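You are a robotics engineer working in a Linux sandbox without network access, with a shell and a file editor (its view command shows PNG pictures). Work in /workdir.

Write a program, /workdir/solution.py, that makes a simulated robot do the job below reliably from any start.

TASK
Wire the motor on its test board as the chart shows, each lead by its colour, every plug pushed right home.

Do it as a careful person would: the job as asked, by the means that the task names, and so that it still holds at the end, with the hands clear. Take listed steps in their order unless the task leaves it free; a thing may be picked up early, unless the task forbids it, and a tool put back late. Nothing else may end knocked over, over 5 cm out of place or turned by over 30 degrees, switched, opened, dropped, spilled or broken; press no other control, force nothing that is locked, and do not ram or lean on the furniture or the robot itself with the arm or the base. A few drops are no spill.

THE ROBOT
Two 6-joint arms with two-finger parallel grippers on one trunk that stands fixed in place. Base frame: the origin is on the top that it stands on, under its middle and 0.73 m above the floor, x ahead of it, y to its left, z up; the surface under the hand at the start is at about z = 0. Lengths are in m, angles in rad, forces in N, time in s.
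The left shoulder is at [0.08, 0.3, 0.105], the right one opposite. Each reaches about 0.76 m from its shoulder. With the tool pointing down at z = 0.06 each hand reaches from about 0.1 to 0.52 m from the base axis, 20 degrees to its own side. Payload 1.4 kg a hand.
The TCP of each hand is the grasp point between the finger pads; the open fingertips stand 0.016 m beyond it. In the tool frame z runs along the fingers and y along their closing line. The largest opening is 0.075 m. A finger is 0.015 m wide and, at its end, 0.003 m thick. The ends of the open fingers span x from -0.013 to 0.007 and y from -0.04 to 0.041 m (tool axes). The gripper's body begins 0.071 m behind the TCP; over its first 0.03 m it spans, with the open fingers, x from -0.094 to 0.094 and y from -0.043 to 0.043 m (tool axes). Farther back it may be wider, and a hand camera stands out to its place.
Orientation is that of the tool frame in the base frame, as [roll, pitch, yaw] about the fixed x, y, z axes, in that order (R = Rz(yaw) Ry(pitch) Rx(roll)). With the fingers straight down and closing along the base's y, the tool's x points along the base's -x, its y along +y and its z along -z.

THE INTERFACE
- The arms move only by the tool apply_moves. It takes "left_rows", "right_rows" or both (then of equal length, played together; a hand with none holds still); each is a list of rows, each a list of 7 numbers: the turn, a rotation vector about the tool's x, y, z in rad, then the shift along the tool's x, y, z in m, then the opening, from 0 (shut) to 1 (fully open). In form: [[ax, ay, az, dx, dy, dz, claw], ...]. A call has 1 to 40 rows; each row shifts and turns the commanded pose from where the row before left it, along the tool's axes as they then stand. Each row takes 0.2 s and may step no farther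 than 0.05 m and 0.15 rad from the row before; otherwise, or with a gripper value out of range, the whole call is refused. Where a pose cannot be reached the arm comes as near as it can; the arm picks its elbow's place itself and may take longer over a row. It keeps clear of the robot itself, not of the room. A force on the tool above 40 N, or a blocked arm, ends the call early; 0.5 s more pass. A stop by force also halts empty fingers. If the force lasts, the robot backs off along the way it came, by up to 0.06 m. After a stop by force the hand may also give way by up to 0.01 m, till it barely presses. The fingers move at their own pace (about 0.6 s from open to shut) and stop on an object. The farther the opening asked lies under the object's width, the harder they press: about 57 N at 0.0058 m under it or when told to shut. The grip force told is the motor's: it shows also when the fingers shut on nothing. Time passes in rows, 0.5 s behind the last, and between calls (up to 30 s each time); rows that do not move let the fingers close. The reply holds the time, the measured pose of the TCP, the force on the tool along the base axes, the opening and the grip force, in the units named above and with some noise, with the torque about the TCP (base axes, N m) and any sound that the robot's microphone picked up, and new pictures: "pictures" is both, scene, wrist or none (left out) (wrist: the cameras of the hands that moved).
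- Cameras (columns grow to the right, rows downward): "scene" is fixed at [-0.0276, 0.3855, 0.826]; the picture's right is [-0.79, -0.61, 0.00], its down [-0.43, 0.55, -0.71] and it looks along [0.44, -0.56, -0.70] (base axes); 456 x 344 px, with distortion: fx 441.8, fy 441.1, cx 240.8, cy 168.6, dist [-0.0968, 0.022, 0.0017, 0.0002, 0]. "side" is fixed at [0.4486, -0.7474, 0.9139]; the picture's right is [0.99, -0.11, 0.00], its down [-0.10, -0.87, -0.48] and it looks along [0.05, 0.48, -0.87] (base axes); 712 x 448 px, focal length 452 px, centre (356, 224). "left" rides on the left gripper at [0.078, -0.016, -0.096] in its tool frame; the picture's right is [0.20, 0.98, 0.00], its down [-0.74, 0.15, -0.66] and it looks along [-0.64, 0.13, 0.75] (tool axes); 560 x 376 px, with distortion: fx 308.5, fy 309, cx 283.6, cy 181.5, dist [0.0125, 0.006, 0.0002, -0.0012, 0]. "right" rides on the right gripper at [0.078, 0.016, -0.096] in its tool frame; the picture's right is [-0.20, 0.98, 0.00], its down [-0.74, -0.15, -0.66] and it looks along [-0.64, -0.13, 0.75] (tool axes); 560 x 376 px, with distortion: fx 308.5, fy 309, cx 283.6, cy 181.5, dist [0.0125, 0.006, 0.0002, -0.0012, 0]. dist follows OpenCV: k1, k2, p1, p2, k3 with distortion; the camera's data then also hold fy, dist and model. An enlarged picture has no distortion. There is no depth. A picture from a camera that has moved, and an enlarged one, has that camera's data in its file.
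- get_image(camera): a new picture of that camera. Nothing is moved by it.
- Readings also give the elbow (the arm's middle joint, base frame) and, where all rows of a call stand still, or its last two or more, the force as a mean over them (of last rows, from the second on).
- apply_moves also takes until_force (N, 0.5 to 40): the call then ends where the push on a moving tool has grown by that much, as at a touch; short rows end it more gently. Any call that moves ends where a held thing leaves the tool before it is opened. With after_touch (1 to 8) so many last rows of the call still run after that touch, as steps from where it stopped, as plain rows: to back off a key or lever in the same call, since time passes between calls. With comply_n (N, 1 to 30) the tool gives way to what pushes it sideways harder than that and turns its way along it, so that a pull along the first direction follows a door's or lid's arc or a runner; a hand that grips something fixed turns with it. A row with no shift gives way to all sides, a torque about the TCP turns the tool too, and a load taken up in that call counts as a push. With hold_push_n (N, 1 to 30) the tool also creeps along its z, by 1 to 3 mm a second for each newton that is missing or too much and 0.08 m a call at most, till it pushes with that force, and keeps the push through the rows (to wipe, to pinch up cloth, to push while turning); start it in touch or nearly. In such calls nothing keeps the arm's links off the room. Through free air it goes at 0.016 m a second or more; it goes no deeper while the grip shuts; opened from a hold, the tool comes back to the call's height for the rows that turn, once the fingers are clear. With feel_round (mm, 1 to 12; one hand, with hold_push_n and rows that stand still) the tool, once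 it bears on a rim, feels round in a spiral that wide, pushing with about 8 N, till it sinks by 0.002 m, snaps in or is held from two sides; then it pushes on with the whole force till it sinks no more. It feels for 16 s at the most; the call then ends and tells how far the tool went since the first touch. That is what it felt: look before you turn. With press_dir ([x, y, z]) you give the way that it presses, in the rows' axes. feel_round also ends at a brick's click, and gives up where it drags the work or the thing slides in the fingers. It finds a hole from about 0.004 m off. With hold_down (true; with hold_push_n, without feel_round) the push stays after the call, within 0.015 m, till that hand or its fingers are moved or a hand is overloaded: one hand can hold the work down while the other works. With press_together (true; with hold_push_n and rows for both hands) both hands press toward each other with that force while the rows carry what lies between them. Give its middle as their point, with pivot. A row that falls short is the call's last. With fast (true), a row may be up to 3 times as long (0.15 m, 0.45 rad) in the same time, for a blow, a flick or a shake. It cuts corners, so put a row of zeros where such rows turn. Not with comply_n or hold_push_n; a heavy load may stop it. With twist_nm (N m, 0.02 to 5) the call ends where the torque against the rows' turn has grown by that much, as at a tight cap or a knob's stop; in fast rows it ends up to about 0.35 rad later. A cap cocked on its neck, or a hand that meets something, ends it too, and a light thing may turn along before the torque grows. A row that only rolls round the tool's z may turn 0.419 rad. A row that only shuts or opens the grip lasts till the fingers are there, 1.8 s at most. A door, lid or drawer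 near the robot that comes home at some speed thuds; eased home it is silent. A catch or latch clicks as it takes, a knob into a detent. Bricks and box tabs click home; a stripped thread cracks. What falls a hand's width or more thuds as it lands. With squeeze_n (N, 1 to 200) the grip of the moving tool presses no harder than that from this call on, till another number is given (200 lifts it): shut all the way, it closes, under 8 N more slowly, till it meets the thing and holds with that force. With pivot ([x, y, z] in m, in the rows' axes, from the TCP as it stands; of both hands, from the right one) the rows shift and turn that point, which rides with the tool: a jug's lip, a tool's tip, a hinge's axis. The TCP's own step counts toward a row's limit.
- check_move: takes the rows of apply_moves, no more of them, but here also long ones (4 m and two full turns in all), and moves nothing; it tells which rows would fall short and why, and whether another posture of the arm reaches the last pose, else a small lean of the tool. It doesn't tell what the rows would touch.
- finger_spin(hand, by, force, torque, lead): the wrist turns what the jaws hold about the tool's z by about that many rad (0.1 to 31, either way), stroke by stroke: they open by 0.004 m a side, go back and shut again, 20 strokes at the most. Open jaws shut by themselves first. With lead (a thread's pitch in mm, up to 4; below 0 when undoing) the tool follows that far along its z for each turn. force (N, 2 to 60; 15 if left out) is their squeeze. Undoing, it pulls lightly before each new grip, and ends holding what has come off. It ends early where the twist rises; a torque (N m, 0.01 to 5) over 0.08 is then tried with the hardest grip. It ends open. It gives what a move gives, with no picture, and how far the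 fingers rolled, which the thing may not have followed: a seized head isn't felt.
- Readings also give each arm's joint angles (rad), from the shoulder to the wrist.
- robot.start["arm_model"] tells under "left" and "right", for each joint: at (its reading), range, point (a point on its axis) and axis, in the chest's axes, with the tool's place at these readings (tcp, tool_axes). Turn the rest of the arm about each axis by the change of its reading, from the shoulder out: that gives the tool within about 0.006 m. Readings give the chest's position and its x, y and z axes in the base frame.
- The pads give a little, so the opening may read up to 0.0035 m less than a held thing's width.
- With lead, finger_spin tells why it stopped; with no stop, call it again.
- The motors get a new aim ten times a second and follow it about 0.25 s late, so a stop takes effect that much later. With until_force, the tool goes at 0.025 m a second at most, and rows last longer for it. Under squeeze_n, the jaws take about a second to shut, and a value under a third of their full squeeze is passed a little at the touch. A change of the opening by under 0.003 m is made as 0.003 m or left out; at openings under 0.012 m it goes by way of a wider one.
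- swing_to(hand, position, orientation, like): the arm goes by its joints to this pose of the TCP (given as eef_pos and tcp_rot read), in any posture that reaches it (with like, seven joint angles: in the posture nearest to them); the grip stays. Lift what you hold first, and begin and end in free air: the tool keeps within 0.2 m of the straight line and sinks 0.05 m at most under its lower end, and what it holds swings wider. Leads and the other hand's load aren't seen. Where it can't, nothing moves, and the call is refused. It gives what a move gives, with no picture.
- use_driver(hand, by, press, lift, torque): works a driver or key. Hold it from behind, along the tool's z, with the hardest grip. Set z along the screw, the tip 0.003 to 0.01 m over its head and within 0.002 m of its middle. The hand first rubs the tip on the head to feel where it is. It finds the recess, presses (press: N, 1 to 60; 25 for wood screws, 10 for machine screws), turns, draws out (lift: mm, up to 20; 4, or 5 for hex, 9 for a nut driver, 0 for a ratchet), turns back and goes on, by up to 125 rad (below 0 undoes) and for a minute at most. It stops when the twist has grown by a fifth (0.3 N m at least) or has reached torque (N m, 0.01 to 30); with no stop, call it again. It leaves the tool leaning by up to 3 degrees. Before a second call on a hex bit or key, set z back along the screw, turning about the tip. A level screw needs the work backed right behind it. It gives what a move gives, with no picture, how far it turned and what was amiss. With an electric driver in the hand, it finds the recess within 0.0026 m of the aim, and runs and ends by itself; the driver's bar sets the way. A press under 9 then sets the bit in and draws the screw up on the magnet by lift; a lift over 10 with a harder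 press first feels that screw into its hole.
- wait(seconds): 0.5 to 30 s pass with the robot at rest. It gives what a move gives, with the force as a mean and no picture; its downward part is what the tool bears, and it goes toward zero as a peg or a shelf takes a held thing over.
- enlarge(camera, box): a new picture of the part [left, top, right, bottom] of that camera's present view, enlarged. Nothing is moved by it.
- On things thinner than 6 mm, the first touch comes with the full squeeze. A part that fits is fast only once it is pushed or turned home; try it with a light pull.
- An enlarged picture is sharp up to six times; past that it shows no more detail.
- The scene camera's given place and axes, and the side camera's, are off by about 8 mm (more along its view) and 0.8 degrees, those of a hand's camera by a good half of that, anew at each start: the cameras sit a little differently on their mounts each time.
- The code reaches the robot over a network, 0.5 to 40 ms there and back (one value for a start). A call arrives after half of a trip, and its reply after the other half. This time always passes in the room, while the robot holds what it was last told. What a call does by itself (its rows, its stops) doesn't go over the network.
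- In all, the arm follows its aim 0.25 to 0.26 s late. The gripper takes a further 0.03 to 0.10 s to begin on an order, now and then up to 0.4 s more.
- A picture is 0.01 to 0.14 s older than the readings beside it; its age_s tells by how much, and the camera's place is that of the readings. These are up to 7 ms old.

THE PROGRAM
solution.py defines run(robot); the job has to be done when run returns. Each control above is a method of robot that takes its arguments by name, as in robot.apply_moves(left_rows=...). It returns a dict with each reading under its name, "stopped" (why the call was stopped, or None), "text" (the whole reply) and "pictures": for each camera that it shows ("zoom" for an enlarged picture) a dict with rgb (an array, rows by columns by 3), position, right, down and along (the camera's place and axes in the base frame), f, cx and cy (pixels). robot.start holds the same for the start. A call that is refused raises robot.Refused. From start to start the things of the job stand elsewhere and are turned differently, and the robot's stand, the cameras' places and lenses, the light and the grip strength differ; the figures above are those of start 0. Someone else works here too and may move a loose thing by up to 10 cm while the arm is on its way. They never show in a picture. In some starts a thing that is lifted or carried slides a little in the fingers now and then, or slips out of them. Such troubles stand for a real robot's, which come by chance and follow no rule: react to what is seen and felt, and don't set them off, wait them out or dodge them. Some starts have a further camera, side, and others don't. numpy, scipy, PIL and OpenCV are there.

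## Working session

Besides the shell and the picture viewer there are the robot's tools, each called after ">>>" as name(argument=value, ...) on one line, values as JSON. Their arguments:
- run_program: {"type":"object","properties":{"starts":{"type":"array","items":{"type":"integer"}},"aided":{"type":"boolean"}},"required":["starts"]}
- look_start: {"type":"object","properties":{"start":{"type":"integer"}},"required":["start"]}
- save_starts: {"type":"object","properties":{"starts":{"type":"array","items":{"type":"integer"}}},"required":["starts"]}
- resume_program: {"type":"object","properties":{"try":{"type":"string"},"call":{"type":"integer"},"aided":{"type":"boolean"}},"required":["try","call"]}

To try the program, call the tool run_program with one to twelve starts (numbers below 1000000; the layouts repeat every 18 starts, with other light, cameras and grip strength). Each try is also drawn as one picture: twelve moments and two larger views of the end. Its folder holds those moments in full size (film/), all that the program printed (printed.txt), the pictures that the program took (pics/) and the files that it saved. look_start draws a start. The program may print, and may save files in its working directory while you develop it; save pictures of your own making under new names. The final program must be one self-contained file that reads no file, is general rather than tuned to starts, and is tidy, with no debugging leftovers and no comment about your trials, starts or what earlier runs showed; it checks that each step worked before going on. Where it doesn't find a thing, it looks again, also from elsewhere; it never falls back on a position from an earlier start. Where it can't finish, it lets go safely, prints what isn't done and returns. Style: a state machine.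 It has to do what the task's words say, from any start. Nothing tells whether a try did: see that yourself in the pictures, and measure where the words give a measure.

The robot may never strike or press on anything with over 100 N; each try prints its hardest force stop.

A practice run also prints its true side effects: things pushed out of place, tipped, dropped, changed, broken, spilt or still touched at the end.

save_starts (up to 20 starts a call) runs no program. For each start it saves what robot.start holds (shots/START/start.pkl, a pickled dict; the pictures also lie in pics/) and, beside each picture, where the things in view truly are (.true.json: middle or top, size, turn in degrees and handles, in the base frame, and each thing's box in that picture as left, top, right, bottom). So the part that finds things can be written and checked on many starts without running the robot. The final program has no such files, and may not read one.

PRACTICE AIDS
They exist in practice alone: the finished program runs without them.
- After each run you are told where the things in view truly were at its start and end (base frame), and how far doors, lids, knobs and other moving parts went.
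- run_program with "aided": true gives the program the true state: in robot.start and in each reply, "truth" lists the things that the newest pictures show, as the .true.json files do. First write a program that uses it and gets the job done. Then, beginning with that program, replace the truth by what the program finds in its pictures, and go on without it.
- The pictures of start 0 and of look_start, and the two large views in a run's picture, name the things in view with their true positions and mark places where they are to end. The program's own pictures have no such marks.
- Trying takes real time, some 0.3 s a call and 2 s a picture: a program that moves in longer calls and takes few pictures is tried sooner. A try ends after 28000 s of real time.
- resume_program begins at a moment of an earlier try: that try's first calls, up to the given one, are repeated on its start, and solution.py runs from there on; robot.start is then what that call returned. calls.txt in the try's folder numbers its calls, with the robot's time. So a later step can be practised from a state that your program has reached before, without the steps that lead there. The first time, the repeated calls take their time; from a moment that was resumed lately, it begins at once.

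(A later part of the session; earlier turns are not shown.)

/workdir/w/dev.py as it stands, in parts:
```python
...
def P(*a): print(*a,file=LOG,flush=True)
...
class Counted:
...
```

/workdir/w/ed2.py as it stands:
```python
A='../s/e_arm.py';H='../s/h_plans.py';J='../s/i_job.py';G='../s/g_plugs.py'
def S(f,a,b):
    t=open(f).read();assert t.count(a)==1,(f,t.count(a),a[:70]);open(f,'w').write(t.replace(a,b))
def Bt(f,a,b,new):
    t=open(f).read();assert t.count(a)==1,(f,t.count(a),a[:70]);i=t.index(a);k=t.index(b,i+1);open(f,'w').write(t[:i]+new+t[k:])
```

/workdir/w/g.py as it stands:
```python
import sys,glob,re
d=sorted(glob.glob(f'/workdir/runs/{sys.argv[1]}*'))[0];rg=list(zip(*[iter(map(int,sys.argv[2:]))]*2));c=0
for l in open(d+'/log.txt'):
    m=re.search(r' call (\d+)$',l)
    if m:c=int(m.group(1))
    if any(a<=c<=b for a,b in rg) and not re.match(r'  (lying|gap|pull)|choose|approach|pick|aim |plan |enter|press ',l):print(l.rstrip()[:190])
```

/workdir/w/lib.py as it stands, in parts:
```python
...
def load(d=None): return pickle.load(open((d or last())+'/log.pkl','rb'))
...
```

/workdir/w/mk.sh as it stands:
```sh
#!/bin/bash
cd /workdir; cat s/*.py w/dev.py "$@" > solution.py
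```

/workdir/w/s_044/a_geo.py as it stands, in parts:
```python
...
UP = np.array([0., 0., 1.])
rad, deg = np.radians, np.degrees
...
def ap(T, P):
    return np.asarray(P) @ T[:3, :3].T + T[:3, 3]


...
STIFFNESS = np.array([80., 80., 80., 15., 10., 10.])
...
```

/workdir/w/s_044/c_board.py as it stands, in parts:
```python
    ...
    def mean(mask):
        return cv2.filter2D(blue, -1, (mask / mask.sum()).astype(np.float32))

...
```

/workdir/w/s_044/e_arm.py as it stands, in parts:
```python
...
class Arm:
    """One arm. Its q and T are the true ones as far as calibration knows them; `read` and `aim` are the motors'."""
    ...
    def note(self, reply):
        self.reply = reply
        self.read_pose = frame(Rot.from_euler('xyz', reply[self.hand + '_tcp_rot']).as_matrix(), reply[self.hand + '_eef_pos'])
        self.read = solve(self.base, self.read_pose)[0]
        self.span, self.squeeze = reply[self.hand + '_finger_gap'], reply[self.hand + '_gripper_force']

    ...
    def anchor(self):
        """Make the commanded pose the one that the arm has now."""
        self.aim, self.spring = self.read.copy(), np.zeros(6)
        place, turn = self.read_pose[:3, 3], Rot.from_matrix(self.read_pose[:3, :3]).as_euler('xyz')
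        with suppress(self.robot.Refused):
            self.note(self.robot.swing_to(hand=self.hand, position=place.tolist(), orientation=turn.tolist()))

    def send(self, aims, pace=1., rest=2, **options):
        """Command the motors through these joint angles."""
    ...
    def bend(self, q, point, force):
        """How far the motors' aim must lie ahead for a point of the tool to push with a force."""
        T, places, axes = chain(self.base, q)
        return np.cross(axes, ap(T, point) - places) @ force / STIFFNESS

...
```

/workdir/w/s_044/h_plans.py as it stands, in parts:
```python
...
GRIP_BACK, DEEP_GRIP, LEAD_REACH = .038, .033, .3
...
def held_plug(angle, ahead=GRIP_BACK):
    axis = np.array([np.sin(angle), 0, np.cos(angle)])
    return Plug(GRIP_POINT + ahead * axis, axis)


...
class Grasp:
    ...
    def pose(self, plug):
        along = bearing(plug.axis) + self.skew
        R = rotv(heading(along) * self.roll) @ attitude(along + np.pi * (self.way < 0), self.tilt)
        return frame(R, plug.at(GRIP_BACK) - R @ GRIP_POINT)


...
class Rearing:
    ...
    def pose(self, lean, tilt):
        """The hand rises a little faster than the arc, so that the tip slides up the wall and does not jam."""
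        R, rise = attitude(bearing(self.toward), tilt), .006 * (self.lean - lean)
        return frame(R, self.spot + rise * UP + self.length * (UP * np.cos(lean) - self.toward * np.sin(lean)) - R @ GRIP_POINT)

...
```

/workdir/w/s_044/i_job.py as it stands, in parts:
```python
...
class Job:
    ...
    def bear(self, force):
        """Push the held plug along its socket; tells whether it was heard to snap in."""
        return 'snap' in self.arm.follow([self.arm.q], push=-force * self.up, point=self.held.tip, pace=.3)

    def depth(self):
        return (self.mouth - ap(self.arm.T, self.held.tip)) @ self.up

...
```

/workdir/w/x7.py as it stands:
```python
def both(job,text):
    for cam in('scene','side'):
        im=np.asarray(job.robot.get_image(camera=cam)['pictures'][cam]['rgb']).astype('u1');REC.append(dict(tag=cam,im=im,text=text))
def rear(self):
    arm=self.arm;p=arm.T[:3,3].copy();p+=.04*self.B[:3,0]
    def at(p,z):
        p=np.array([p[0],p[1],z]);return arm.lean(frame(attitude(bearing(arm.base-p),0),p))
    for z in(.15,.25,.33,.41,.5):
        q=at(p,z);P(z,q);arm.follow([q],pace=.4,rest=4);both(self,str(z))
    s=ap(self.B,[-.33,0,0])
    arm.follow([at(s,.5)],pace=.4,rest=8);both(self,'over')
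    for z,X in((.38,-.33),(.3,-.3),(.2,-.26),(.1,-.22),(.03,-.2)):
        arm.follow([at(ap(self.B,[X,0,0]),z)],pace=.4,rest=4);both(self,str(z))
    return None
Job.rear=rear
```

```bash
cd /workdir/w; grep -n "GRIP_POINT =" ../s/*.py; python3 - <<'E'
import pickle,numpy as np
np.set_printoptions(precision=2,suppress=True,linewidth=170)
R=pickle.load(open('res.pkl','rb'))
no=np.array([r[0] for r in R]);al=np.array([r[3] for r in R]);nom=np.array([r[4] for r in R]);F=np.array([r[5] for r in R]);M=np.array([r[6] for r in R]);D=np.array([r[7] for r in R]);W=np.array([r[8] for r in R])
# moment about the pin's middle
a=np.radians(al);r=np.c_[-.007*np.sin(a),0*a,-.007*np.cos(a)-.028]
Mp=M-np.cross(r,F)
need=np.where(no,F[:,2]+7,F[:,2])
for name,x in (('alpha',al),('ty/F mm',1000*M[:,1]/F[:,2]),('Mpin y/F',1000*Mp[:,1]/F[:,2]),('Mpin x/F',1000*Mp[:,0]/F[:,2]),('fx/F',F[:,0]/F[:,2]),('fy/F',F[:,1]/F[:,2]),('|dy|',abs(D[:,1]))):
    o=np.argsort(x);print(name)
    for g in np.array_split(o,7):print('   ',x[g].mean().round(2),'need',need[g].mean().round(1),'min',need[g].min(),'nosnap',no[g].sum())
for s in sorted({r[1] for r in R}):print(s,np.array([need[i] for i,r in enumerate(R) if r[1]==s]).round())
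E
```

```text
../s/g_plugs.py:180:GRIP_POINT = np.array([-.003, 0, .01])
alpha
    23.18 need 14.4 min -0.3 nosnap 1
    30.62 need 16.1 min 11.5 nosnap 1
    32.04 need 17.3 min 12.3 nosnap 3
    33.54 need 15.9 min 12.3 nosnap 2
    35.21 need 16.9 min 11.9 nosnap 3
    36.95 need 18.1 min 12.7 nosnap 7
    41.85 need 19.6 min 12.4 nosnap 7
ty/F mm
    4.26 need 15.6 min 12.3 nosnap 1
    7.17 need 17.5 min 11.9 nosnap 5
    9.31 need 17.1 min 12.7 nosnap 4
    11.18 need 17.7 min 14.2 nosnap 3
    12.76 need 16.8 min 11.7 nosnap 4
    14.95 need 17.1 min 12.3 nosnap 4
    20.28 need 16.1 min -0.3 nosnap 3
Mpin y/F
    -0.28 need 18.2 min 12.3 nosnap 4
    2.92 need 16.1 min 11.9 nosnap 3
    4.5 need 16.5 min 13.1 nosnap 3
    5.99 need 16.8 min 12.4 nosnap 4
    7.37 need 16.1 min 11.7 nosnap 2
    9.44 need 17.7 min 12.3 nosnap 5
    17.55 need 16.6 min -0.3 nosnap 3
Mpin x/F
    -7.61 need 14.2 min -0.3 nosnap 0
    -2.26 need 17.2 min 11.5 nosnap 4
    -1.07 need 16.6 min 12.3 nosnap 3
    -0.21 need 18.3 min 12.3 nosnap 6
    0.7 need 18.3 min 12.7 nosnap 6
    1.37 need 15.9 min 11.7 nosnap 1
    3.12 need 17.5 min 12.9 nosnap 4
fx/F
    -0.18 need 18.8 min 12.6 nosnap 7
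    -0.1 need 16.4 min 11.5 nosnap 4
    -0.06 need 17.4 min 12.7 nosnap 3
    -0.04 need 15.7 min 12.3 nosnap 1
    -0.0 need 15.4 min 11.9 nosnap 0
    0.03 need 16.3 min 12.7 nosnap 2
    0.19 need 18.1 min -0.3 nosnap 7
fy/F
    -0.08 need 16.6 min 12.8 nosnap 2
    -0.04 need 17.2 min 12.3 nosnap 4
    -0.01 need 17.6 min 11.7 nosnap 3
    0.01 need 18.0 min 12.3 nosnap 5
    0.03 need 16.0 min 12.5 nosnap 2
    0.05 need 16.3 min 11.9 nosnap 4
    0.11 need 16.2 min -0.3 nosnap 4
|dy|
    0.37 need 16.0 min -0.3 nosnap 3
    0.88 need 15.3 min 11.9 nosnap 2
    1.41 need 15.9 min 13.4 nosnap 3
    2.15 need 17.0 min 12.3 nosnap 4
    3.09 need 16.6 min 12.3 nosnap 3
    4.29 need 16.6 min 11.7 nosnap 2
    7.9 need 20.8 min 13.2 nosnap 7
042_start1 [17. 14. 16. 14. 14. 14. 16. 18. 14. 13. 15. 16. 16.]
042_start11 [15. 17. 16. 17. 24. 18. 16. 12. 17. 14. 14. 14.]
042_start12 [15. 14. 14. 15. 12. 12. 15. 13. 13. 13.]
042_start5 [14. 14. 16. 14. 20. 19. 14. 14. 16. 16.]
043_start1 [15. 15. 16. 14. 15. 15. 15. 14. 15. 14.]
043_start10 [14. 14. 25. 13. 15. 16. 20. 16. 15. 14. 18. 15. 15. 18. 18. 14. 15.]
043_start11 [21. 14. 17. 15. 22. 14. 13. 13. 16. 12. 14.]
043_start17 [15. 13. 25. 16. 15. 18. 25. 26. 19. 27. 20. 20. 13. 15. 12. 13. 16. -0.]
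044_start15 [15. 16. 14. 13. 13. 13. 13. 14. 14. 14.]
044_start16 [15. 13. 16. 30. 14. 22. 24. 25. 26. 16. 14. 15. 13. 15.]
044_start18 [14. 14. 18. 15. 12. 17. 13. 32. 34. 15. 34. 35. 14. 12.]
044_start20 [24. 16. 15. 15. 21. 15. 19. 16. 14. 14.]
044_start24 [15. 16. 15. 27. 32. 21. 14. 22. 13. 17. 13. 16. 15. 27. 20.]
044_start28 [15. 13. 14. 13. 15. 16. 26. 13. 15. 14. 15.]
044_start32 [22. 17. 22. 26. 27. 17. 14. 24. 22. 15. 15. 32. 31. 25. 21. 16. 12.]
044_start35 [13. 19. 16. 14. 21. 14. 15. 20. 14.]
```

```bash
cd /workdir/w; cat mk2.sh; cat > x6.py <<'E'
def run(robot):
    st=robot.start;robot=Counted(robot);robot.start=pickle.load(open('/workdir/shots/1/start.pkl','rb'))
    arm=Arm(robot,'right');arm.note(st);arm.offset=rad(np.array([-3.238,0.731,-0.716,4.724,0.312,-0.157]));arm.gap=0
    held=held_plug(rad(39),DEEP_GRIP);arm.anchor();t0=ap(arm.T,held.tip)
    def aim_for(force):
        spring=arm.bend(arm.q,held.tip,-force*UP);change=spring-arm.spring
        lead=np.clip(arm.aim-arm.read-arm.spring,*arm.lag)
        lead=np.where(change>.002,arm.lag[1],np.where(change<-.002,arm.lag[0],lead))
        arm.spring=spring
        return arm.read+lead+spring+arm.sag*STIFFNESS*change
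    def push(*forces,rest=2,pace=.5,hold=0):
        if arm.aim is None:arm.anchor()
        aims=[aim_for(f) for f in forces];off=np.linalg.norm((arm.pose(aims[0])-arm.pose(arm.read))[:3,3])
        try:h=arm.send(aims,pace=pace,rest=rest);ok=True
        except Stopped as e:h=str(e);ok=False
        P('  ',forces,'off',round(off*1000),'tip',((ap(arm.T,held.tip)-t0)*1000).round(1),arm.reply['right_contact_force'],arm.reply['right_wrist_torque'],'snap' in h,'' if ok else h[:70])
        return ok
    for rest in (2,0):
        P('press rest',rest)
        for f in range(6,31,3):
            if not push(f,rest=rest):break
        push(0);push(0)
    P('one go');push(24,rest=0,pace=1);push(0);push(0)
    P('pulse');push(24,25,6,rest=0,pace=1);push(0);push(0)
    P('pulse slow');push(24,25,6,rest=0,pace=.3);push(0);push(0)
    for rest in (2,0):
        P('pull rest',rest)
        for f in range(3,19,2):
            if not push(-f,rest=rest) or (ap(arm.T,held.tip)-t0)[2]>.006:break
        push(0);push(0)
        for f in range(6,19,3):
            if not push(f,rest=0):break
        push(0);push(0)
    P('pull pulse')
    for f in (9,11,13,15):
        if not push(-f,-f-.5,-3,rest=0,pace=.6) or (ap(arm.T,held.tip)-t0)[2]>.006:break
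    push(0)
E
cd ..; bash w/mk.sh w/x6.py; grep -n "^84[0-3]" runs/044_start35/calls.txt | cut -c1-150
```

```text
#!/bin/bash
cd /workdir; cat s/a_geo.py w/vis2.py w/ex2.py "$1" > solution.py
840:840 939.8 s apply_moves
841:841 941.5 s apply_moves
842:842 941.5 s enlarge
843:843 941.6 s check_move
```

>>> resume_program(try="044_start35", call=841)

```text
start 35: the program ran to its end; ended at 1042 s after 127 calls; force stops 0; side effects: tb green lead b is still touched; tb green lead is still touched; picture: runs/045_start35/film.png
truly, at the start (base frame, m): brown lead middle [0.392, -0.247, 0.004]; brown plug middle [0.398, -0.132, 0.006], turned -9.0 degrees; brown plug middle [0.433, -0.141, 0.006], turned -11.0 degrees; blue lead middle [0.135, -0.175, 0.002]; blue plug middle [0.126, -0.061, 0.006], turned -2.0 degrees; blue plug middle [0.162, -0.064, 0.006], turned -2.0 degrees; green lead middle [0.46, -0.228, 0.002]; green plug middle [0.472, -0.113, 0.006], turned 160.0 degrees; green plug middle [0.506, -0.124, 0.006], turned -9.0 degrees; red lead middle [0.388, -0.175, 0.002]; red plug middle [0.374, -0.067, 0.006], turned 171.0 degrees; red plug middle [0.409, -0.058, 0.006], turned 17.0 degrees; white lead middle [0.221, -0.197, 0.002]; white plug middle [0.22, -0.082, 0.006], turned -3.0 degrees; white plug middle [0.256, -0.088, 0.006], turned -7.0 degrees; wiring chart middle [0.549, 0.158, 0.133], turned -85.0 degrees
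truly, at the end (base frame, m): brown lead middle [0.296, 0.209, 0.094]; brown plug middle [0.215, 0.201, 0.061], turned 176.0 degrees; brown plug middle [0.252, 0.277, 0.061], turned 172.0 degrees; blue lead middle [0.238, 0.194, 0.102]; blue plug middle [0.17, 0.196, 0.061], turned -151.0 degrees; blue plug middle [0.207, 0.272, 0.061], turned 128.0 degrees; green lead middle [0.233, 0.139, 0.071]; green plug middle [0.175, 0.152, 0.061], turned 168.0 degrees; green plug middle [0.18, 0.107, 0.062], turned 15.0 degrees; red lead middle [0.325, -0.145, 0.002]; red plug middle [0.382, -0.046, 0.006], turned -34.0 degrees; red plug middle [0.407, -0.067, 0.006], turned -37.0 degrees; white lead middle [0.221, -0.197, 0.002]; white plug middle [0.22, -0.082, 0.006], turned -1.0 degrees; white plug middle [0.256, -0.088, 0.006], turned -6.0 degrees; motor test board middle [0.254, 0.168, 0.048], turned -84.0 degrees
```

```bash
cd /workdir; cat runs/045_start35/log.txt
```

```text
press rest 2
   (6,) off 52 tip [-1.4 -1.2 -2. ] [-0.6, -2.7, 9.9] [-0.02, -0.02, -0.02] False 
   (9,) off 65 tip [-2.3 -1.6 -2.5] [-1.4, -2.1, 12.9] [-0.05, -0.01, -0.01] False 
   (12,) off 81 tip [-3.6 -1.6 -3.3] [-1.7, -3.0, 15.2] [-0.06, -0.05, 0.0] False 
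   (15,) off 97 tip [-4.8 -2.5 -4.1] [-0.8, -2.6, 18.9] [-0.11, -0.03, -0.03] False 
   (18,) off 112 tip [-6.4 -4.5 -7.5] [-1.9, -3.2, 20.5] [-0.05, 0.0, 0.0] False 
   (21,) off 126 tip [ -7.8  -6.2 -11.5] [-1.7, -2.8, 24.2] [-0.1, -0.04, -0.02] False 
   (24,) off 140 tip [ -9.6  -6.  -12.5] [-2.3, -4.1, 28.2] [-0.11, -0.02, -0.05] False 
   (27,) off 155 tip [-11.2  -6.3 -13. ] [-2.9, -5.0, 31.9] [-0.12, 0.01, -0.02] False 
   (30,) off 169 tip [-12.8  -6.2 -13.7] [-3.3, -5.7, 35.2] [-0.12, -0.01, -0.05] False 
   (0,) off 47 tip [0.3 1.5 2.1] [2.3, 0.5, -7.2] [0.02, -0.13, 0.01] False 
   (0,) off 17 tip [0.3 0.8 0.9] [0.6, 0.8, -4.6] [0.03, -0.07, -0.02] False 
press rest 0
   (6,) off 53 tip [-3.5 -0.1 -1.5] [0.0, -2.1, 8.5] [-0.04, -0.06, 0.01] False 
   (9,) off 66 tip [-3.  -0.8 -2.5] [-1.1, -2.1, 13.7] [-0.15, -0.03, 0.02] False 
   (12,) off 83 tip [-4.5 -1.2 -2.9] [-1.2, -4.0, 18.0] [-0.18, 0.02, 0.0] False 
   (15,) off 99 tip [-5.3 -2.2 -4.1] [-0.8, -4.0, 19.2] [-0.1, -0.03, 0.02] False 
   (18,) off 115 tip [-7.4 -3.9 -8.7] [-0.9, -3.3, 21.4] [-0.11, -0.02, -0.01] False 
   (21,) off 129 tip [ -9.   -5.4 -11.5] [-1.6, -4.9, 25.8] [-0.17, 0.01, -0.01] False 
   (24,) off 144 tip [-10.5  -5.6 -12.3] [-2.6, -5.2, 29.3] [-0.2, 0.0, 0.01] False 
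   (27,) off 159 tip [-11.7  -5.5 -12.8] [-2.4, -6.1, 31.6] [-0.18, -0.01, 0.03] False 
   (30,) off 174 tip [-13.3  -5.8 -13.6] [-3.3, -7.3, 35.8] [-0.23, 0.07, 0.01] False 
   (0,) off 47 tip [0.4 1.9 2.2] [1.4, 2.6, -3.8] [-0.11, -0.11, -0.05] False 
   (0,) off 17 tip [0.1 1.2 1.5] [1.1, 1.1, -4.0] [-0.06, -0.06, -0.02] False 
one go
   (24,) off 172 tip [-12.   -5.6 -12.9] [-2.7, -6.1, 32.6] [-0.2, 0.06, -0.01] False 
   (0,) off 42 tip [0.5 1.6 1.7] [2.0, 1.8, -4.6] [-0.11, -0.07, -0.01] False 
   (0,) off 17 tip [0.5 1.2 1.4] [-0.3, 1.1, -3.9] [-0.1, -0.11, 0.0] False 
pulse
   (24, 25, 6) off 173 tip [-0.8  1.   0.9] [0.6, 1.9, -0.4] [-0.08, -0.08, 0.01] False 
   (0,) off 23 tip [0.8 1.2 1.5] [1.4, 1.1, -4.8] [-0.1, -0.07, -0.02] False 
   (0,) off 17 tip [0.7 1.1 1.4] [1.0, 0.7, -4.0] [-0.09, -0.13, 0.01] False 
pulse slow
   (24, 25, 6) off 173 tip [-0.7  1.1  0.9] [1.4, 0.4, 0.2] [-0.1, -0.08, 0.01] False 
   (0,) off 23 tip [1.2 1.3 1.4] [0.1, 1.7, -3.2] [-0.11, -0.05, -0.04] False 
   (0,) off 17 tip [0.8 1.3 1.1] [0.9, 1.2, -3.3] [-0.07, -0.09, -0.02] False 
pull rest 2
   (-3,) off 38 tip [1.5 1.6 1.9] [0.4, 0.6, -5.8] [-0.12, -0.04, -0.02] False 
   (-5,) off 49 tip [2.3 1.8 2.6] [1.6, 1.4, -8.8] [-0.04, -0.07, 0.0] False 
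   (-7,) off 62 tip [3.1 1.8 3.1] [1.6, 1.9, -9.4] [-0.06, -0.06, 0.03] False 
   (-9,) off 75 tip [2.1 0.1 1. ] [0.3, 1.0, -1.1] [-0.07, 0.02, 0.0] False a move was stopped: stopped in row 3 (right hand): the arm was blocked
   (0,) off 1 tip [1.5 0.1 0.8] [-0.7, 0.8, 0.1] [-0.1, -0.03, 0.0] False 
   (0,) off 1 tip [1.5 0.1 0.8] [0.6, -0.6, 0.3] [-0.09, -0.04, -0.02] False 
   (6,) off 54 tip [-1.2 -0.5 -1.4] [-0.6, -1.1, 9.4] [-0.07, 0.01, 0.0] False 
   (9,) off 68 tip [-2.5 -0.9 -1.7] [-1.5, -1.7, 12.6] [-0.12, 0.02, 0.01] False 
   (12,) off 85 tip [-3.3 -0.9 -2.8] [-0.9, -1.5, 14.4] [-0.08, 0.02, -0.01] False 
   (15,) off 102 tip [-4.8 -2.3 -4. ] [-2.4, -2.8, 19.1] [-0.16, 0.0, -0.03] False 
   (18,) off 118 tip [-6.9 -4.7 -9.6] [-2.4, -3.2, 21.0] [-0.16, 0.03, 0.05] False 
   (0,) off 35 tip [0.7 1.5 1.8] [2.2, 1.6, -3.6] [-0.05, -0.08, 0.03] False 
   (0,) off 16 tip [0.9 1.1 1.5] [0.8, 0.5, -3.7] [-0.11, -0.08, -0.01] False 
pull rest 0
   (-3,) off 38 tip [1.9 1.5 2.2] [1.6, 1.9, -6.3] [-0.06, -0.11, 0.0] False 
   (-5,) off 50 tip [2.6 1.6 2.5] [0.5, 1.2, -7.7] [-0.1, -0.08, 0.01] False 
   (-7,) off 62 tip [3.7 1.8 3. ] [1.0, 2.5, -10.6] [-0.09, -0.07, 0.02] False 
   (-9,) off 75 tip [1.9 0.5 1.3] [-1.4, 0.7, -1.1] [-0.07, 0.01, -0.04] False a move was stopped: stopped in row 1 (right hand): the arm was blocked
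   (0,) off 1 tip [1.5 0.5 0.9] [-0.7, 0.4, -0.7] [-0.1, -0.06, 0.0] False 
   (0,) off 1 tip [1.5 0.5 0.9] [-0.2, 1.2, -0.2] [-0.08, -0.04, -0.01] False 
   (6,) off 54 tip [-1.1 -0.5 -1.4] [-0.9, 0.3, 8.5] [-0.06, -0.01, -0.06] False 
   (9,) off 69 tip [-2.  -0.8 -2. ] [-1.8, -1.8, 12.2] [-0.16, 0.02, -0.01] False 
   (12,) off 86 tip [-3.4 -1.1 -2.7] [-1.4, -2.0, 15.9] [-0.19, 0.03, -0.01] False 
   (15,) off 103 tip [-5.1 -2.1 -3.9] [-0.8, -3.1, 20.2] [-0.2, 0.02, -0.01] False 
   (18,) off 119 tip [-7.5 -4.4 -8.5] [-2.4, -3.2, 20.8] [-0.19, 0.02, 0.02] False 
   (0,) off 36 tip [0.4 1.8 2.1] [1.6, 1.1, -3.8] [-0.12, -0.1, 0.0] False 
   (0,) off 16 tip [0.7 1.3 1.8] [0.7, 3.1, -4.4] [-0.1, -0.06, -0.04] False 
pull pulse
   (-9, -9.5, -3) off 83 tip [-0.3  1.5  1.1] [-0.3, -1.1, 1.6] [-0.14, 0.0, 0.0] False 
   (-11, -11.5, -3) off 95 tip [-0.4  1.4  1. ] [-0.1, 0.5, -0.7] [-0.12, -0.05, 0.01] False 
   (-13, -13.5, -3) off 110 tip [-0.1  1.2  1. ] [0.1, -0.6, 2.2] [-0.12, 0.01, 0.0] False 
   (-15, -15.5, -3) off 126 tip [-0.1  1.1  1.3] [0.3, -0.3, 2.9] [-0.12, -0.04, 0.0] False 
   (0,) off 15 tip [-0.7  1.1  1.1] [0.4, -0.5, 2.6] [-0.15, -0.02, -0.01] False 
```

```bash
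cd /workdir/w; python3 - <<'E'
t=open('x6.py').read();t=t[:t.index("    for rest in (2,0):")]
t=t.replace("def push(*forces,rest=2,pace=.5,hold=0):","def push(*forces,rest=2,pace=.5,hold=0,**o):").replace("h=arm.send(aims,pace=pace,rest=rest)","h=arm.send([aims[0]]*hold+aims,pace=pace,rest=rest,**o)")
t+='''    def home():
        push(0);push(0)
        if (ap(arm.T,held.tip)-t0)[2]>.012:return True
        for f in (6,12,18):push(f)
        push(0);push(0)
    def out():return (ap(arm.T,held.tip)-t0)[2]>.007
    P('comply')
    for f in (3,5,7,9,11,13):
        if not push(-f,comply_n=30) or out():break
    if home():return
    P('held pulse')
    for f in (7,9,11,13,15,17):
        if not push(-f,-2,rest=1,pace=.6,hold=5) or out():break
    home()
'''
open('x7.py','w').write(t)
E
cd ..; bash w/mk.sh w/x7.py
```

```text
(no output)
```

>>> resume_program(try="044_start35", call=841)

```text
start 35: the program ran to its end; ended at 973 s after 34 calls; force stops 0; side effects: tb green lead b is still touched; tb green lead is still touched; picture: runs/046_start35/film.png
truly, at the start (base frame, m): brown lead middle [0.392, -0.247, 0.004]; brown plug middle [0.398, -0.132, 0.006], turned -9.0 degrees; brown plug middle [0.433, -0.141, 0.006], turned -11.0 degrees; blue lead middle [0.135, -0.175, 0.002]; blue plug middle [0.126, -0.061, 0.006], turned -2.0 degrees; blue plug middle [0.162, -0.064, 0.006], turned -2.0 degrees; green lead middle [0.46, -0.228, 0.002]; green plug middle [0.472, -0.113, 0.006], turned 160.0 degrees; green plug middle [0.506, -0.124, 0.006], turned -9.0 degrees; red lead middle [0.388, -0.175, 0.002]; red plug middle [0.374, -0.067, 0.006], turned 171.0 degrees; red plug middle [0.409, -0.058, 0.006], turned 17.0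 degrees; white lead middle [0.221, -0.197, 0.002]; white plug middle [0.22, -0.082, 0.006], turned -3.0 degrees; white plug middle [0.256, -0.088, 0.006], turned -7.0 degrees; wiring chart middle [0.549, 0.158, 0.133], turned -85.0 degrees
truly, at the end (base frame, m): brown lead middle [0.296, 0.209, 0.094]; brown plug middle [0.215, 0.201, 0.061], turned 176.0 degrees; brown plug middle [0.252, 0.277, 0.061], turned 172.0 degrees; blue lead middle [0.238, 0.194, 0.102]; blue plug middle [0.17, 0.196, 0.061], turned -151.0 degrees; blue plug middle [0.207, 0.272, 0.061], turned 127.0 degrees; green lead middle [0.231, 0.143, 0.077]; green plug middle [0.175, 0.152, 0.061], turned 168.0 degrees; green plug middle [0.183, 0.118, 0.077], turned 14.0 degrees; red lead middle [0.325, -0.145, 0.002]; red plug middle [0.382, -0.046, 0.006], turned -34.0 degrees; red plug middle [0.407, -0.067, 0.006], turned -37.0 degrees; white lead middle [0.221, -0.197, 0.002]; white plug middle [0.22, -0.082, 0.006], turned -1.0 degrees; white plug middle [0.256, -0.088, 0.006], turned -6.0 degrees; motor test board middle [0.254, 0.168, 0.048], turned -84.0 degrees
```

```bash
cd /workdir; cat runs/046_start35/log.txt
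```

```text
comply
   (-3,) off 36 tip [1.6 0.6 1.5] [1.4, 1.0, -6.4] [0.05, -0.06, -0.01] False 
   (-5,) off 47 tip [2.1 0.8 2. ] [0.3, 0.7, -7.5] [0.02, -0.04, 0.03] False 
   (-7,) off 59 tip [3.3 0.9 2.5] [0.0, 0.9, -8.8] [-0.01, -0.08, -0.01] False 
   (-9,) off 72 tip [ 1.2 -0.4  0.5] [-0.2, 0.4, -1.1] [0.05, -0.01, -0.02] False a move was stopped: stopped in row 3 (right hand): the arm was blocked
   (0,) off 0 tip [ 0.9 -0.3  0.3] [-1.1, 0.0, 0.2] [-0.02, -0.02, -0.04] False 
   (0,) off 0 tip [ 0.9 -0.3  0.3] [0.4, -0.4, -1.2] [0.0, -0.01, -0.01] False 
   (6,) off 52 tip [-1.6 -1.2 -1.6] [-0.4, -1.0, 8.2] [-0.02, -0.01, 0.0] False 
   (12,) off 84 tip [-3.5 -2.1 -3.3] [-1.5, -2.6, 15.8] [-0.08, 0.0, 0.01] False 
   (18,) off 115 tip [-6.7 -5.2 -9.6] [-1.9, -3.4, 20.7] [-0.04, -0.02, 0.01] False 
   (0,) off 35 tip [1.5 0.4 1.1] [1.0, 0.8, -6.1] [0.04, -0.12, 0.0] False 
   (0,) off 16 tip [1.4 0.2 0.7] [0.6, 1.0, -4.5] [0.06, -0.1, -0.02] False 
held pulse
   (-7, -2) off 65 tip [ 0.1 -0.1  0.2] [0.7, -1.6, 2.4] [-0.07, -0.05, 0.0] False 
   (-9, -2) off 77 tip [-0.1 -0.1  0.3] [0.4, -0.4, 2.7] [-0.05, -0.08, -0.01] False 
   (-11, -2) off 91 tip [ 1.7 11.1 15.3] [-0.2, -1.8, 6.7] [-0.01, 0.05, 0.0] False 
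   (0,) off 14 tip [ 2.4 11.3 15.8] [-0.8, -1.9, 4.3] [-0.02, 0.04, 0.04] False 
   (0,) off 12 tip [ 2.8 11.5 15.7] [0.8, -1.3, 1.9] [-0.02, 0.03, -0.01] False 
```

```bash
cd /workdir/w; cat > e.py <<'E'
from ed2 import *
S(A,"    def miss(self, T, point, lever):",'''    def push(self, point, force, rock=0.):
        """Put a force on a point of the tool that meets something firm, while the wrist rocks by an angle.

        A move that ends with the aim far ahead of the tool counts as blocked, so such a force is eased again at the end."""
        if self.aim is None:
            self.anchor()
        spring = self.bend(self.q, point, force)
        change, lead = spring - self.spring, np.clip(self.aim - self.read - self.spring, *self.lag)
        ahead = spring + self.sag * STIFFNESS * change + np.select([change < -.002, change > .002], self.lag, lead)
        kept = min((.045 if force[2] > 0 else .11) / np.linalg.norm((self.pose(self.read + ahead) - self.pose(self.read))[:3, 3]), 1)
        turns = rock * ROCKING if rock else np.zeros((6 if kept < 1 else 0, 6))
        self.spring = kept * spring
        return self.send(self.read + np.r_[ahead + turns, [kept * ahead]], pace=.5)

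    def miss(self, T, point, lever):''')
S(A,"SUBSETS =","ROCKING = np.array([(0, 0, 0, np.cos(a), np.sin(a), 0) for a in np.arange(12) * np.pi / 3])\nSUBSETS =")
Bt(J,"    def bear(self, force):","    def depth(self):",'''    def bear(self, force, rock=0.):
        """Push the held plug along its socket; tells whether it was heard to snap in."""
        return 'snap' in self.arm.push(self.held.tip, -force * self.up, rock)

''')
S(J,"        self.bear(8)\n","        self.bear(5)\n")
S(J,"            self.bear(13)\n","            self.bear(8, .02)\n")
S(J,"        self.bear(2)\n","        self.bear(1.5)\n")
S(J,'''"""Push harder by steps, till one step after the snap or till the robot ends the push."""''','''"""Push harder by steps, rocking the plug if it sticks, till one step after the snap or till the robot ends the push."""''')
S(J,"""            for force in range(15, 37, 3):
                before, snapped = snapped, self.bear(force) or snapped
""","""            for force, rock in ((9, 0), (11.5, 0), (14, 0), (16.5, 0), (18, .025), (20, .04), (23, .04), (26, .05)):
                before, snapped = snapped, self.bear(force, rock * (not snapped)) or snapped
""")
S(J,"""        self.bear(0)
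        if snapped or""","""        self.bear(2)
        if snapped or""")
S(J,"""        for force in range(3, 37, 3):
            self.bear(-force)
""","""        for force in range(3, 25, 2):
            self.bear(-force, .03 * (force > 12))
""")
E
python3 e.py; python3 g.py 044_start18 540 680 880 945 | cut -c1-220; grep -n "gap" ../runs/044_start18/log.txt | tail -22 | cut -c1-80
```

```text
  press 15:15.1/13.0 18:17.4/14.9 21:21.4/14.2* 24:22.0/17.6* [ 5.9  0.9 22.   1.6 -1.8 -0.3]
release blue N call 557
  board [-1.427  1.532  2.033] [ 0.788  0.178 -0.086] 8 6 0 8 6 10 8 6 8 0
  out N 0.4 0.64
seek green E call 565
  plan right [0.178 0.25  0.006] 159 1.64 1 [  0. -35. -10.] 126
TROUBLE the fingers do not get down to the plug
seek green E call 585
  plan right [0.178 0.252 0.006] 161 1.71 1 [  0. -35. -10.] 156
  grip 0.0 [-0.843  0.856  9.834] 86
TROUBLE the grip missed the plug
drop green E call 608
seek green E call 612
  plan right [0.186 0.261 0.006] 151 1.28 1 [-12. -30. -25.] 234
  grip 0.0 [ 0.954 -8.028 15.127] 76
TROUBLE the grip missed the plug
drop green E call 676
seek green E call 679
  why right hand would fall short: row 34, 35, 36, 37 (row 34: the arm would meet the robot's body; short by 0.004 m and 0.035 rad; no clear posture reaches the last pose from here; it does 
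  ASTRAY 718
seek green E call 901
  plan right [0.183 0.273 0.006] 150 1.53 1 [  0. -40. -20.] 209
TROUBLE a move was stopped: stopped in row 8 (right hand): the arm was blocked (hand on something outside); the commanded pose is now the measured one
locate green E call 930
  located [0.279 1.83  0.513] 0.4 8 7 6 6 7 10 10 10 10 10
seek red C1 call 934
  plan right [0.225 0.033 0.006] -180 1.8 1 [0. 0. 5.] 10
  grip 0.0106 [-4.234  1.342 10.064] 95
13:  gap 0.028 [ 6.68  -5.442 -2.291]
27:  gap 0.028 [-0.595  0.631  2.304]
68:  gap 0.028 [-0.25   2.364 -4.126]
98:  gap 0.028 [-1.029  0.425  1.326]
130:  gap 0.018000000000000002 [-0.913 -0.777  5.518]
143:  gap 0.018000000000000002 [-0.2    1.215  5.316]
173:  gap 0.028 [ 4.855  3.684 -7.588]
183:  gap 0.028 [ 6.307  4.472 -7.229]
195:  gap 0.019035115919371626 [-0.293  5.735 -6.145]
281:  gap 0.028 [ 2.217 -0.726  0.132]
313:  gap 0.028 [ 2.853 -1.816  3.022]
343:  gap 0.018000000000000002 [1.193 2.004 1.892]
375:  gap 0.03428318530717959 [ 4.293 -3.684  2.005]
500:  gap 0.028 [ 3.097 -0.183  2.1  ]
609:  gap 0.028 [ 1.907 -1.113  3.445]
651:  gap 0.03428318530717959 [  2.769   6.357 -11.124]
668:  gap 0.03428318530717959 [  1.755   6.09  -11.087]
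681:  gap 0.03428318530717959 [  1.899   6.231 -10.9  ]
691:  gap 0.03428318530717959 [  2.607   5.578 -12.085]
726:  gap 0.03428318530717959 [ -0.045   6.535 -11.512]
```

```bash
cd /workdir/w; python3 - <<'E'
import pickle
R=pickle.load(open('../runs/044_start18/log.pkl','rb'))
print([(i,r['tag'][:2],r.get('socket') or r.get('text')) for i,r in enumerate([r for r in R if r['tag'] in('film','lying','picked','seek')]) if (r.get('socket') or r.get('text')).endswith('E')][:40])
E
```

```text
[(43, 'se', 'E'), (44, 'ly', 'E'), (45, 'ly', 'E'), (46, 'fi', '16 run E'), (47, 'se', 'E'), (48, 'ly', 'E'), (49, 'ly', 'E'), (50, 'fi', '17 pick E'), (51, 'pi', 'E'), (52, 'fi', '18 run E'), (53, 'se', 'E'), (54, 'se', 'E'), (55, 'se', 'E'), (56, 'se', 'E'), (57, 'se', 'E'), (58, 'se', 'E'), (59, 'se', 'E'), (60, 'se', 'E'), (61, 'se', 'E'), (62, 'se', 'E'), (63, 'se', 'E'), (64, 'se', 'E'), (65, 'se', 'E'), (66, 'ly', 'E'), (67, 'ly', 'E'), (68, 'fi', '19 pick E'), (69, 'pi', 'E'), (70, 'fi', '20 run E'), (71, 'se', 'E'), (72, 'se', 'E'), (73, 'se', 'E'), (74, 'se', 'E'), (75, 'se', 'E'), (76, 'se', 'E'), (77, 'se', 'E'), (78, 'se', 'E'), (79, 'se', 'E'), (80, 'se', 'E'), (81, 'se', 'E'), (82, 'se', 'E')]
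```

```bash
cd /workdir/w; python3 f.py 044_start18 film,lying,picked,seek 3 .7 43,44,45,46,49,50,51,67,68
```

```text
/workdir/runs/044_start18 350
```

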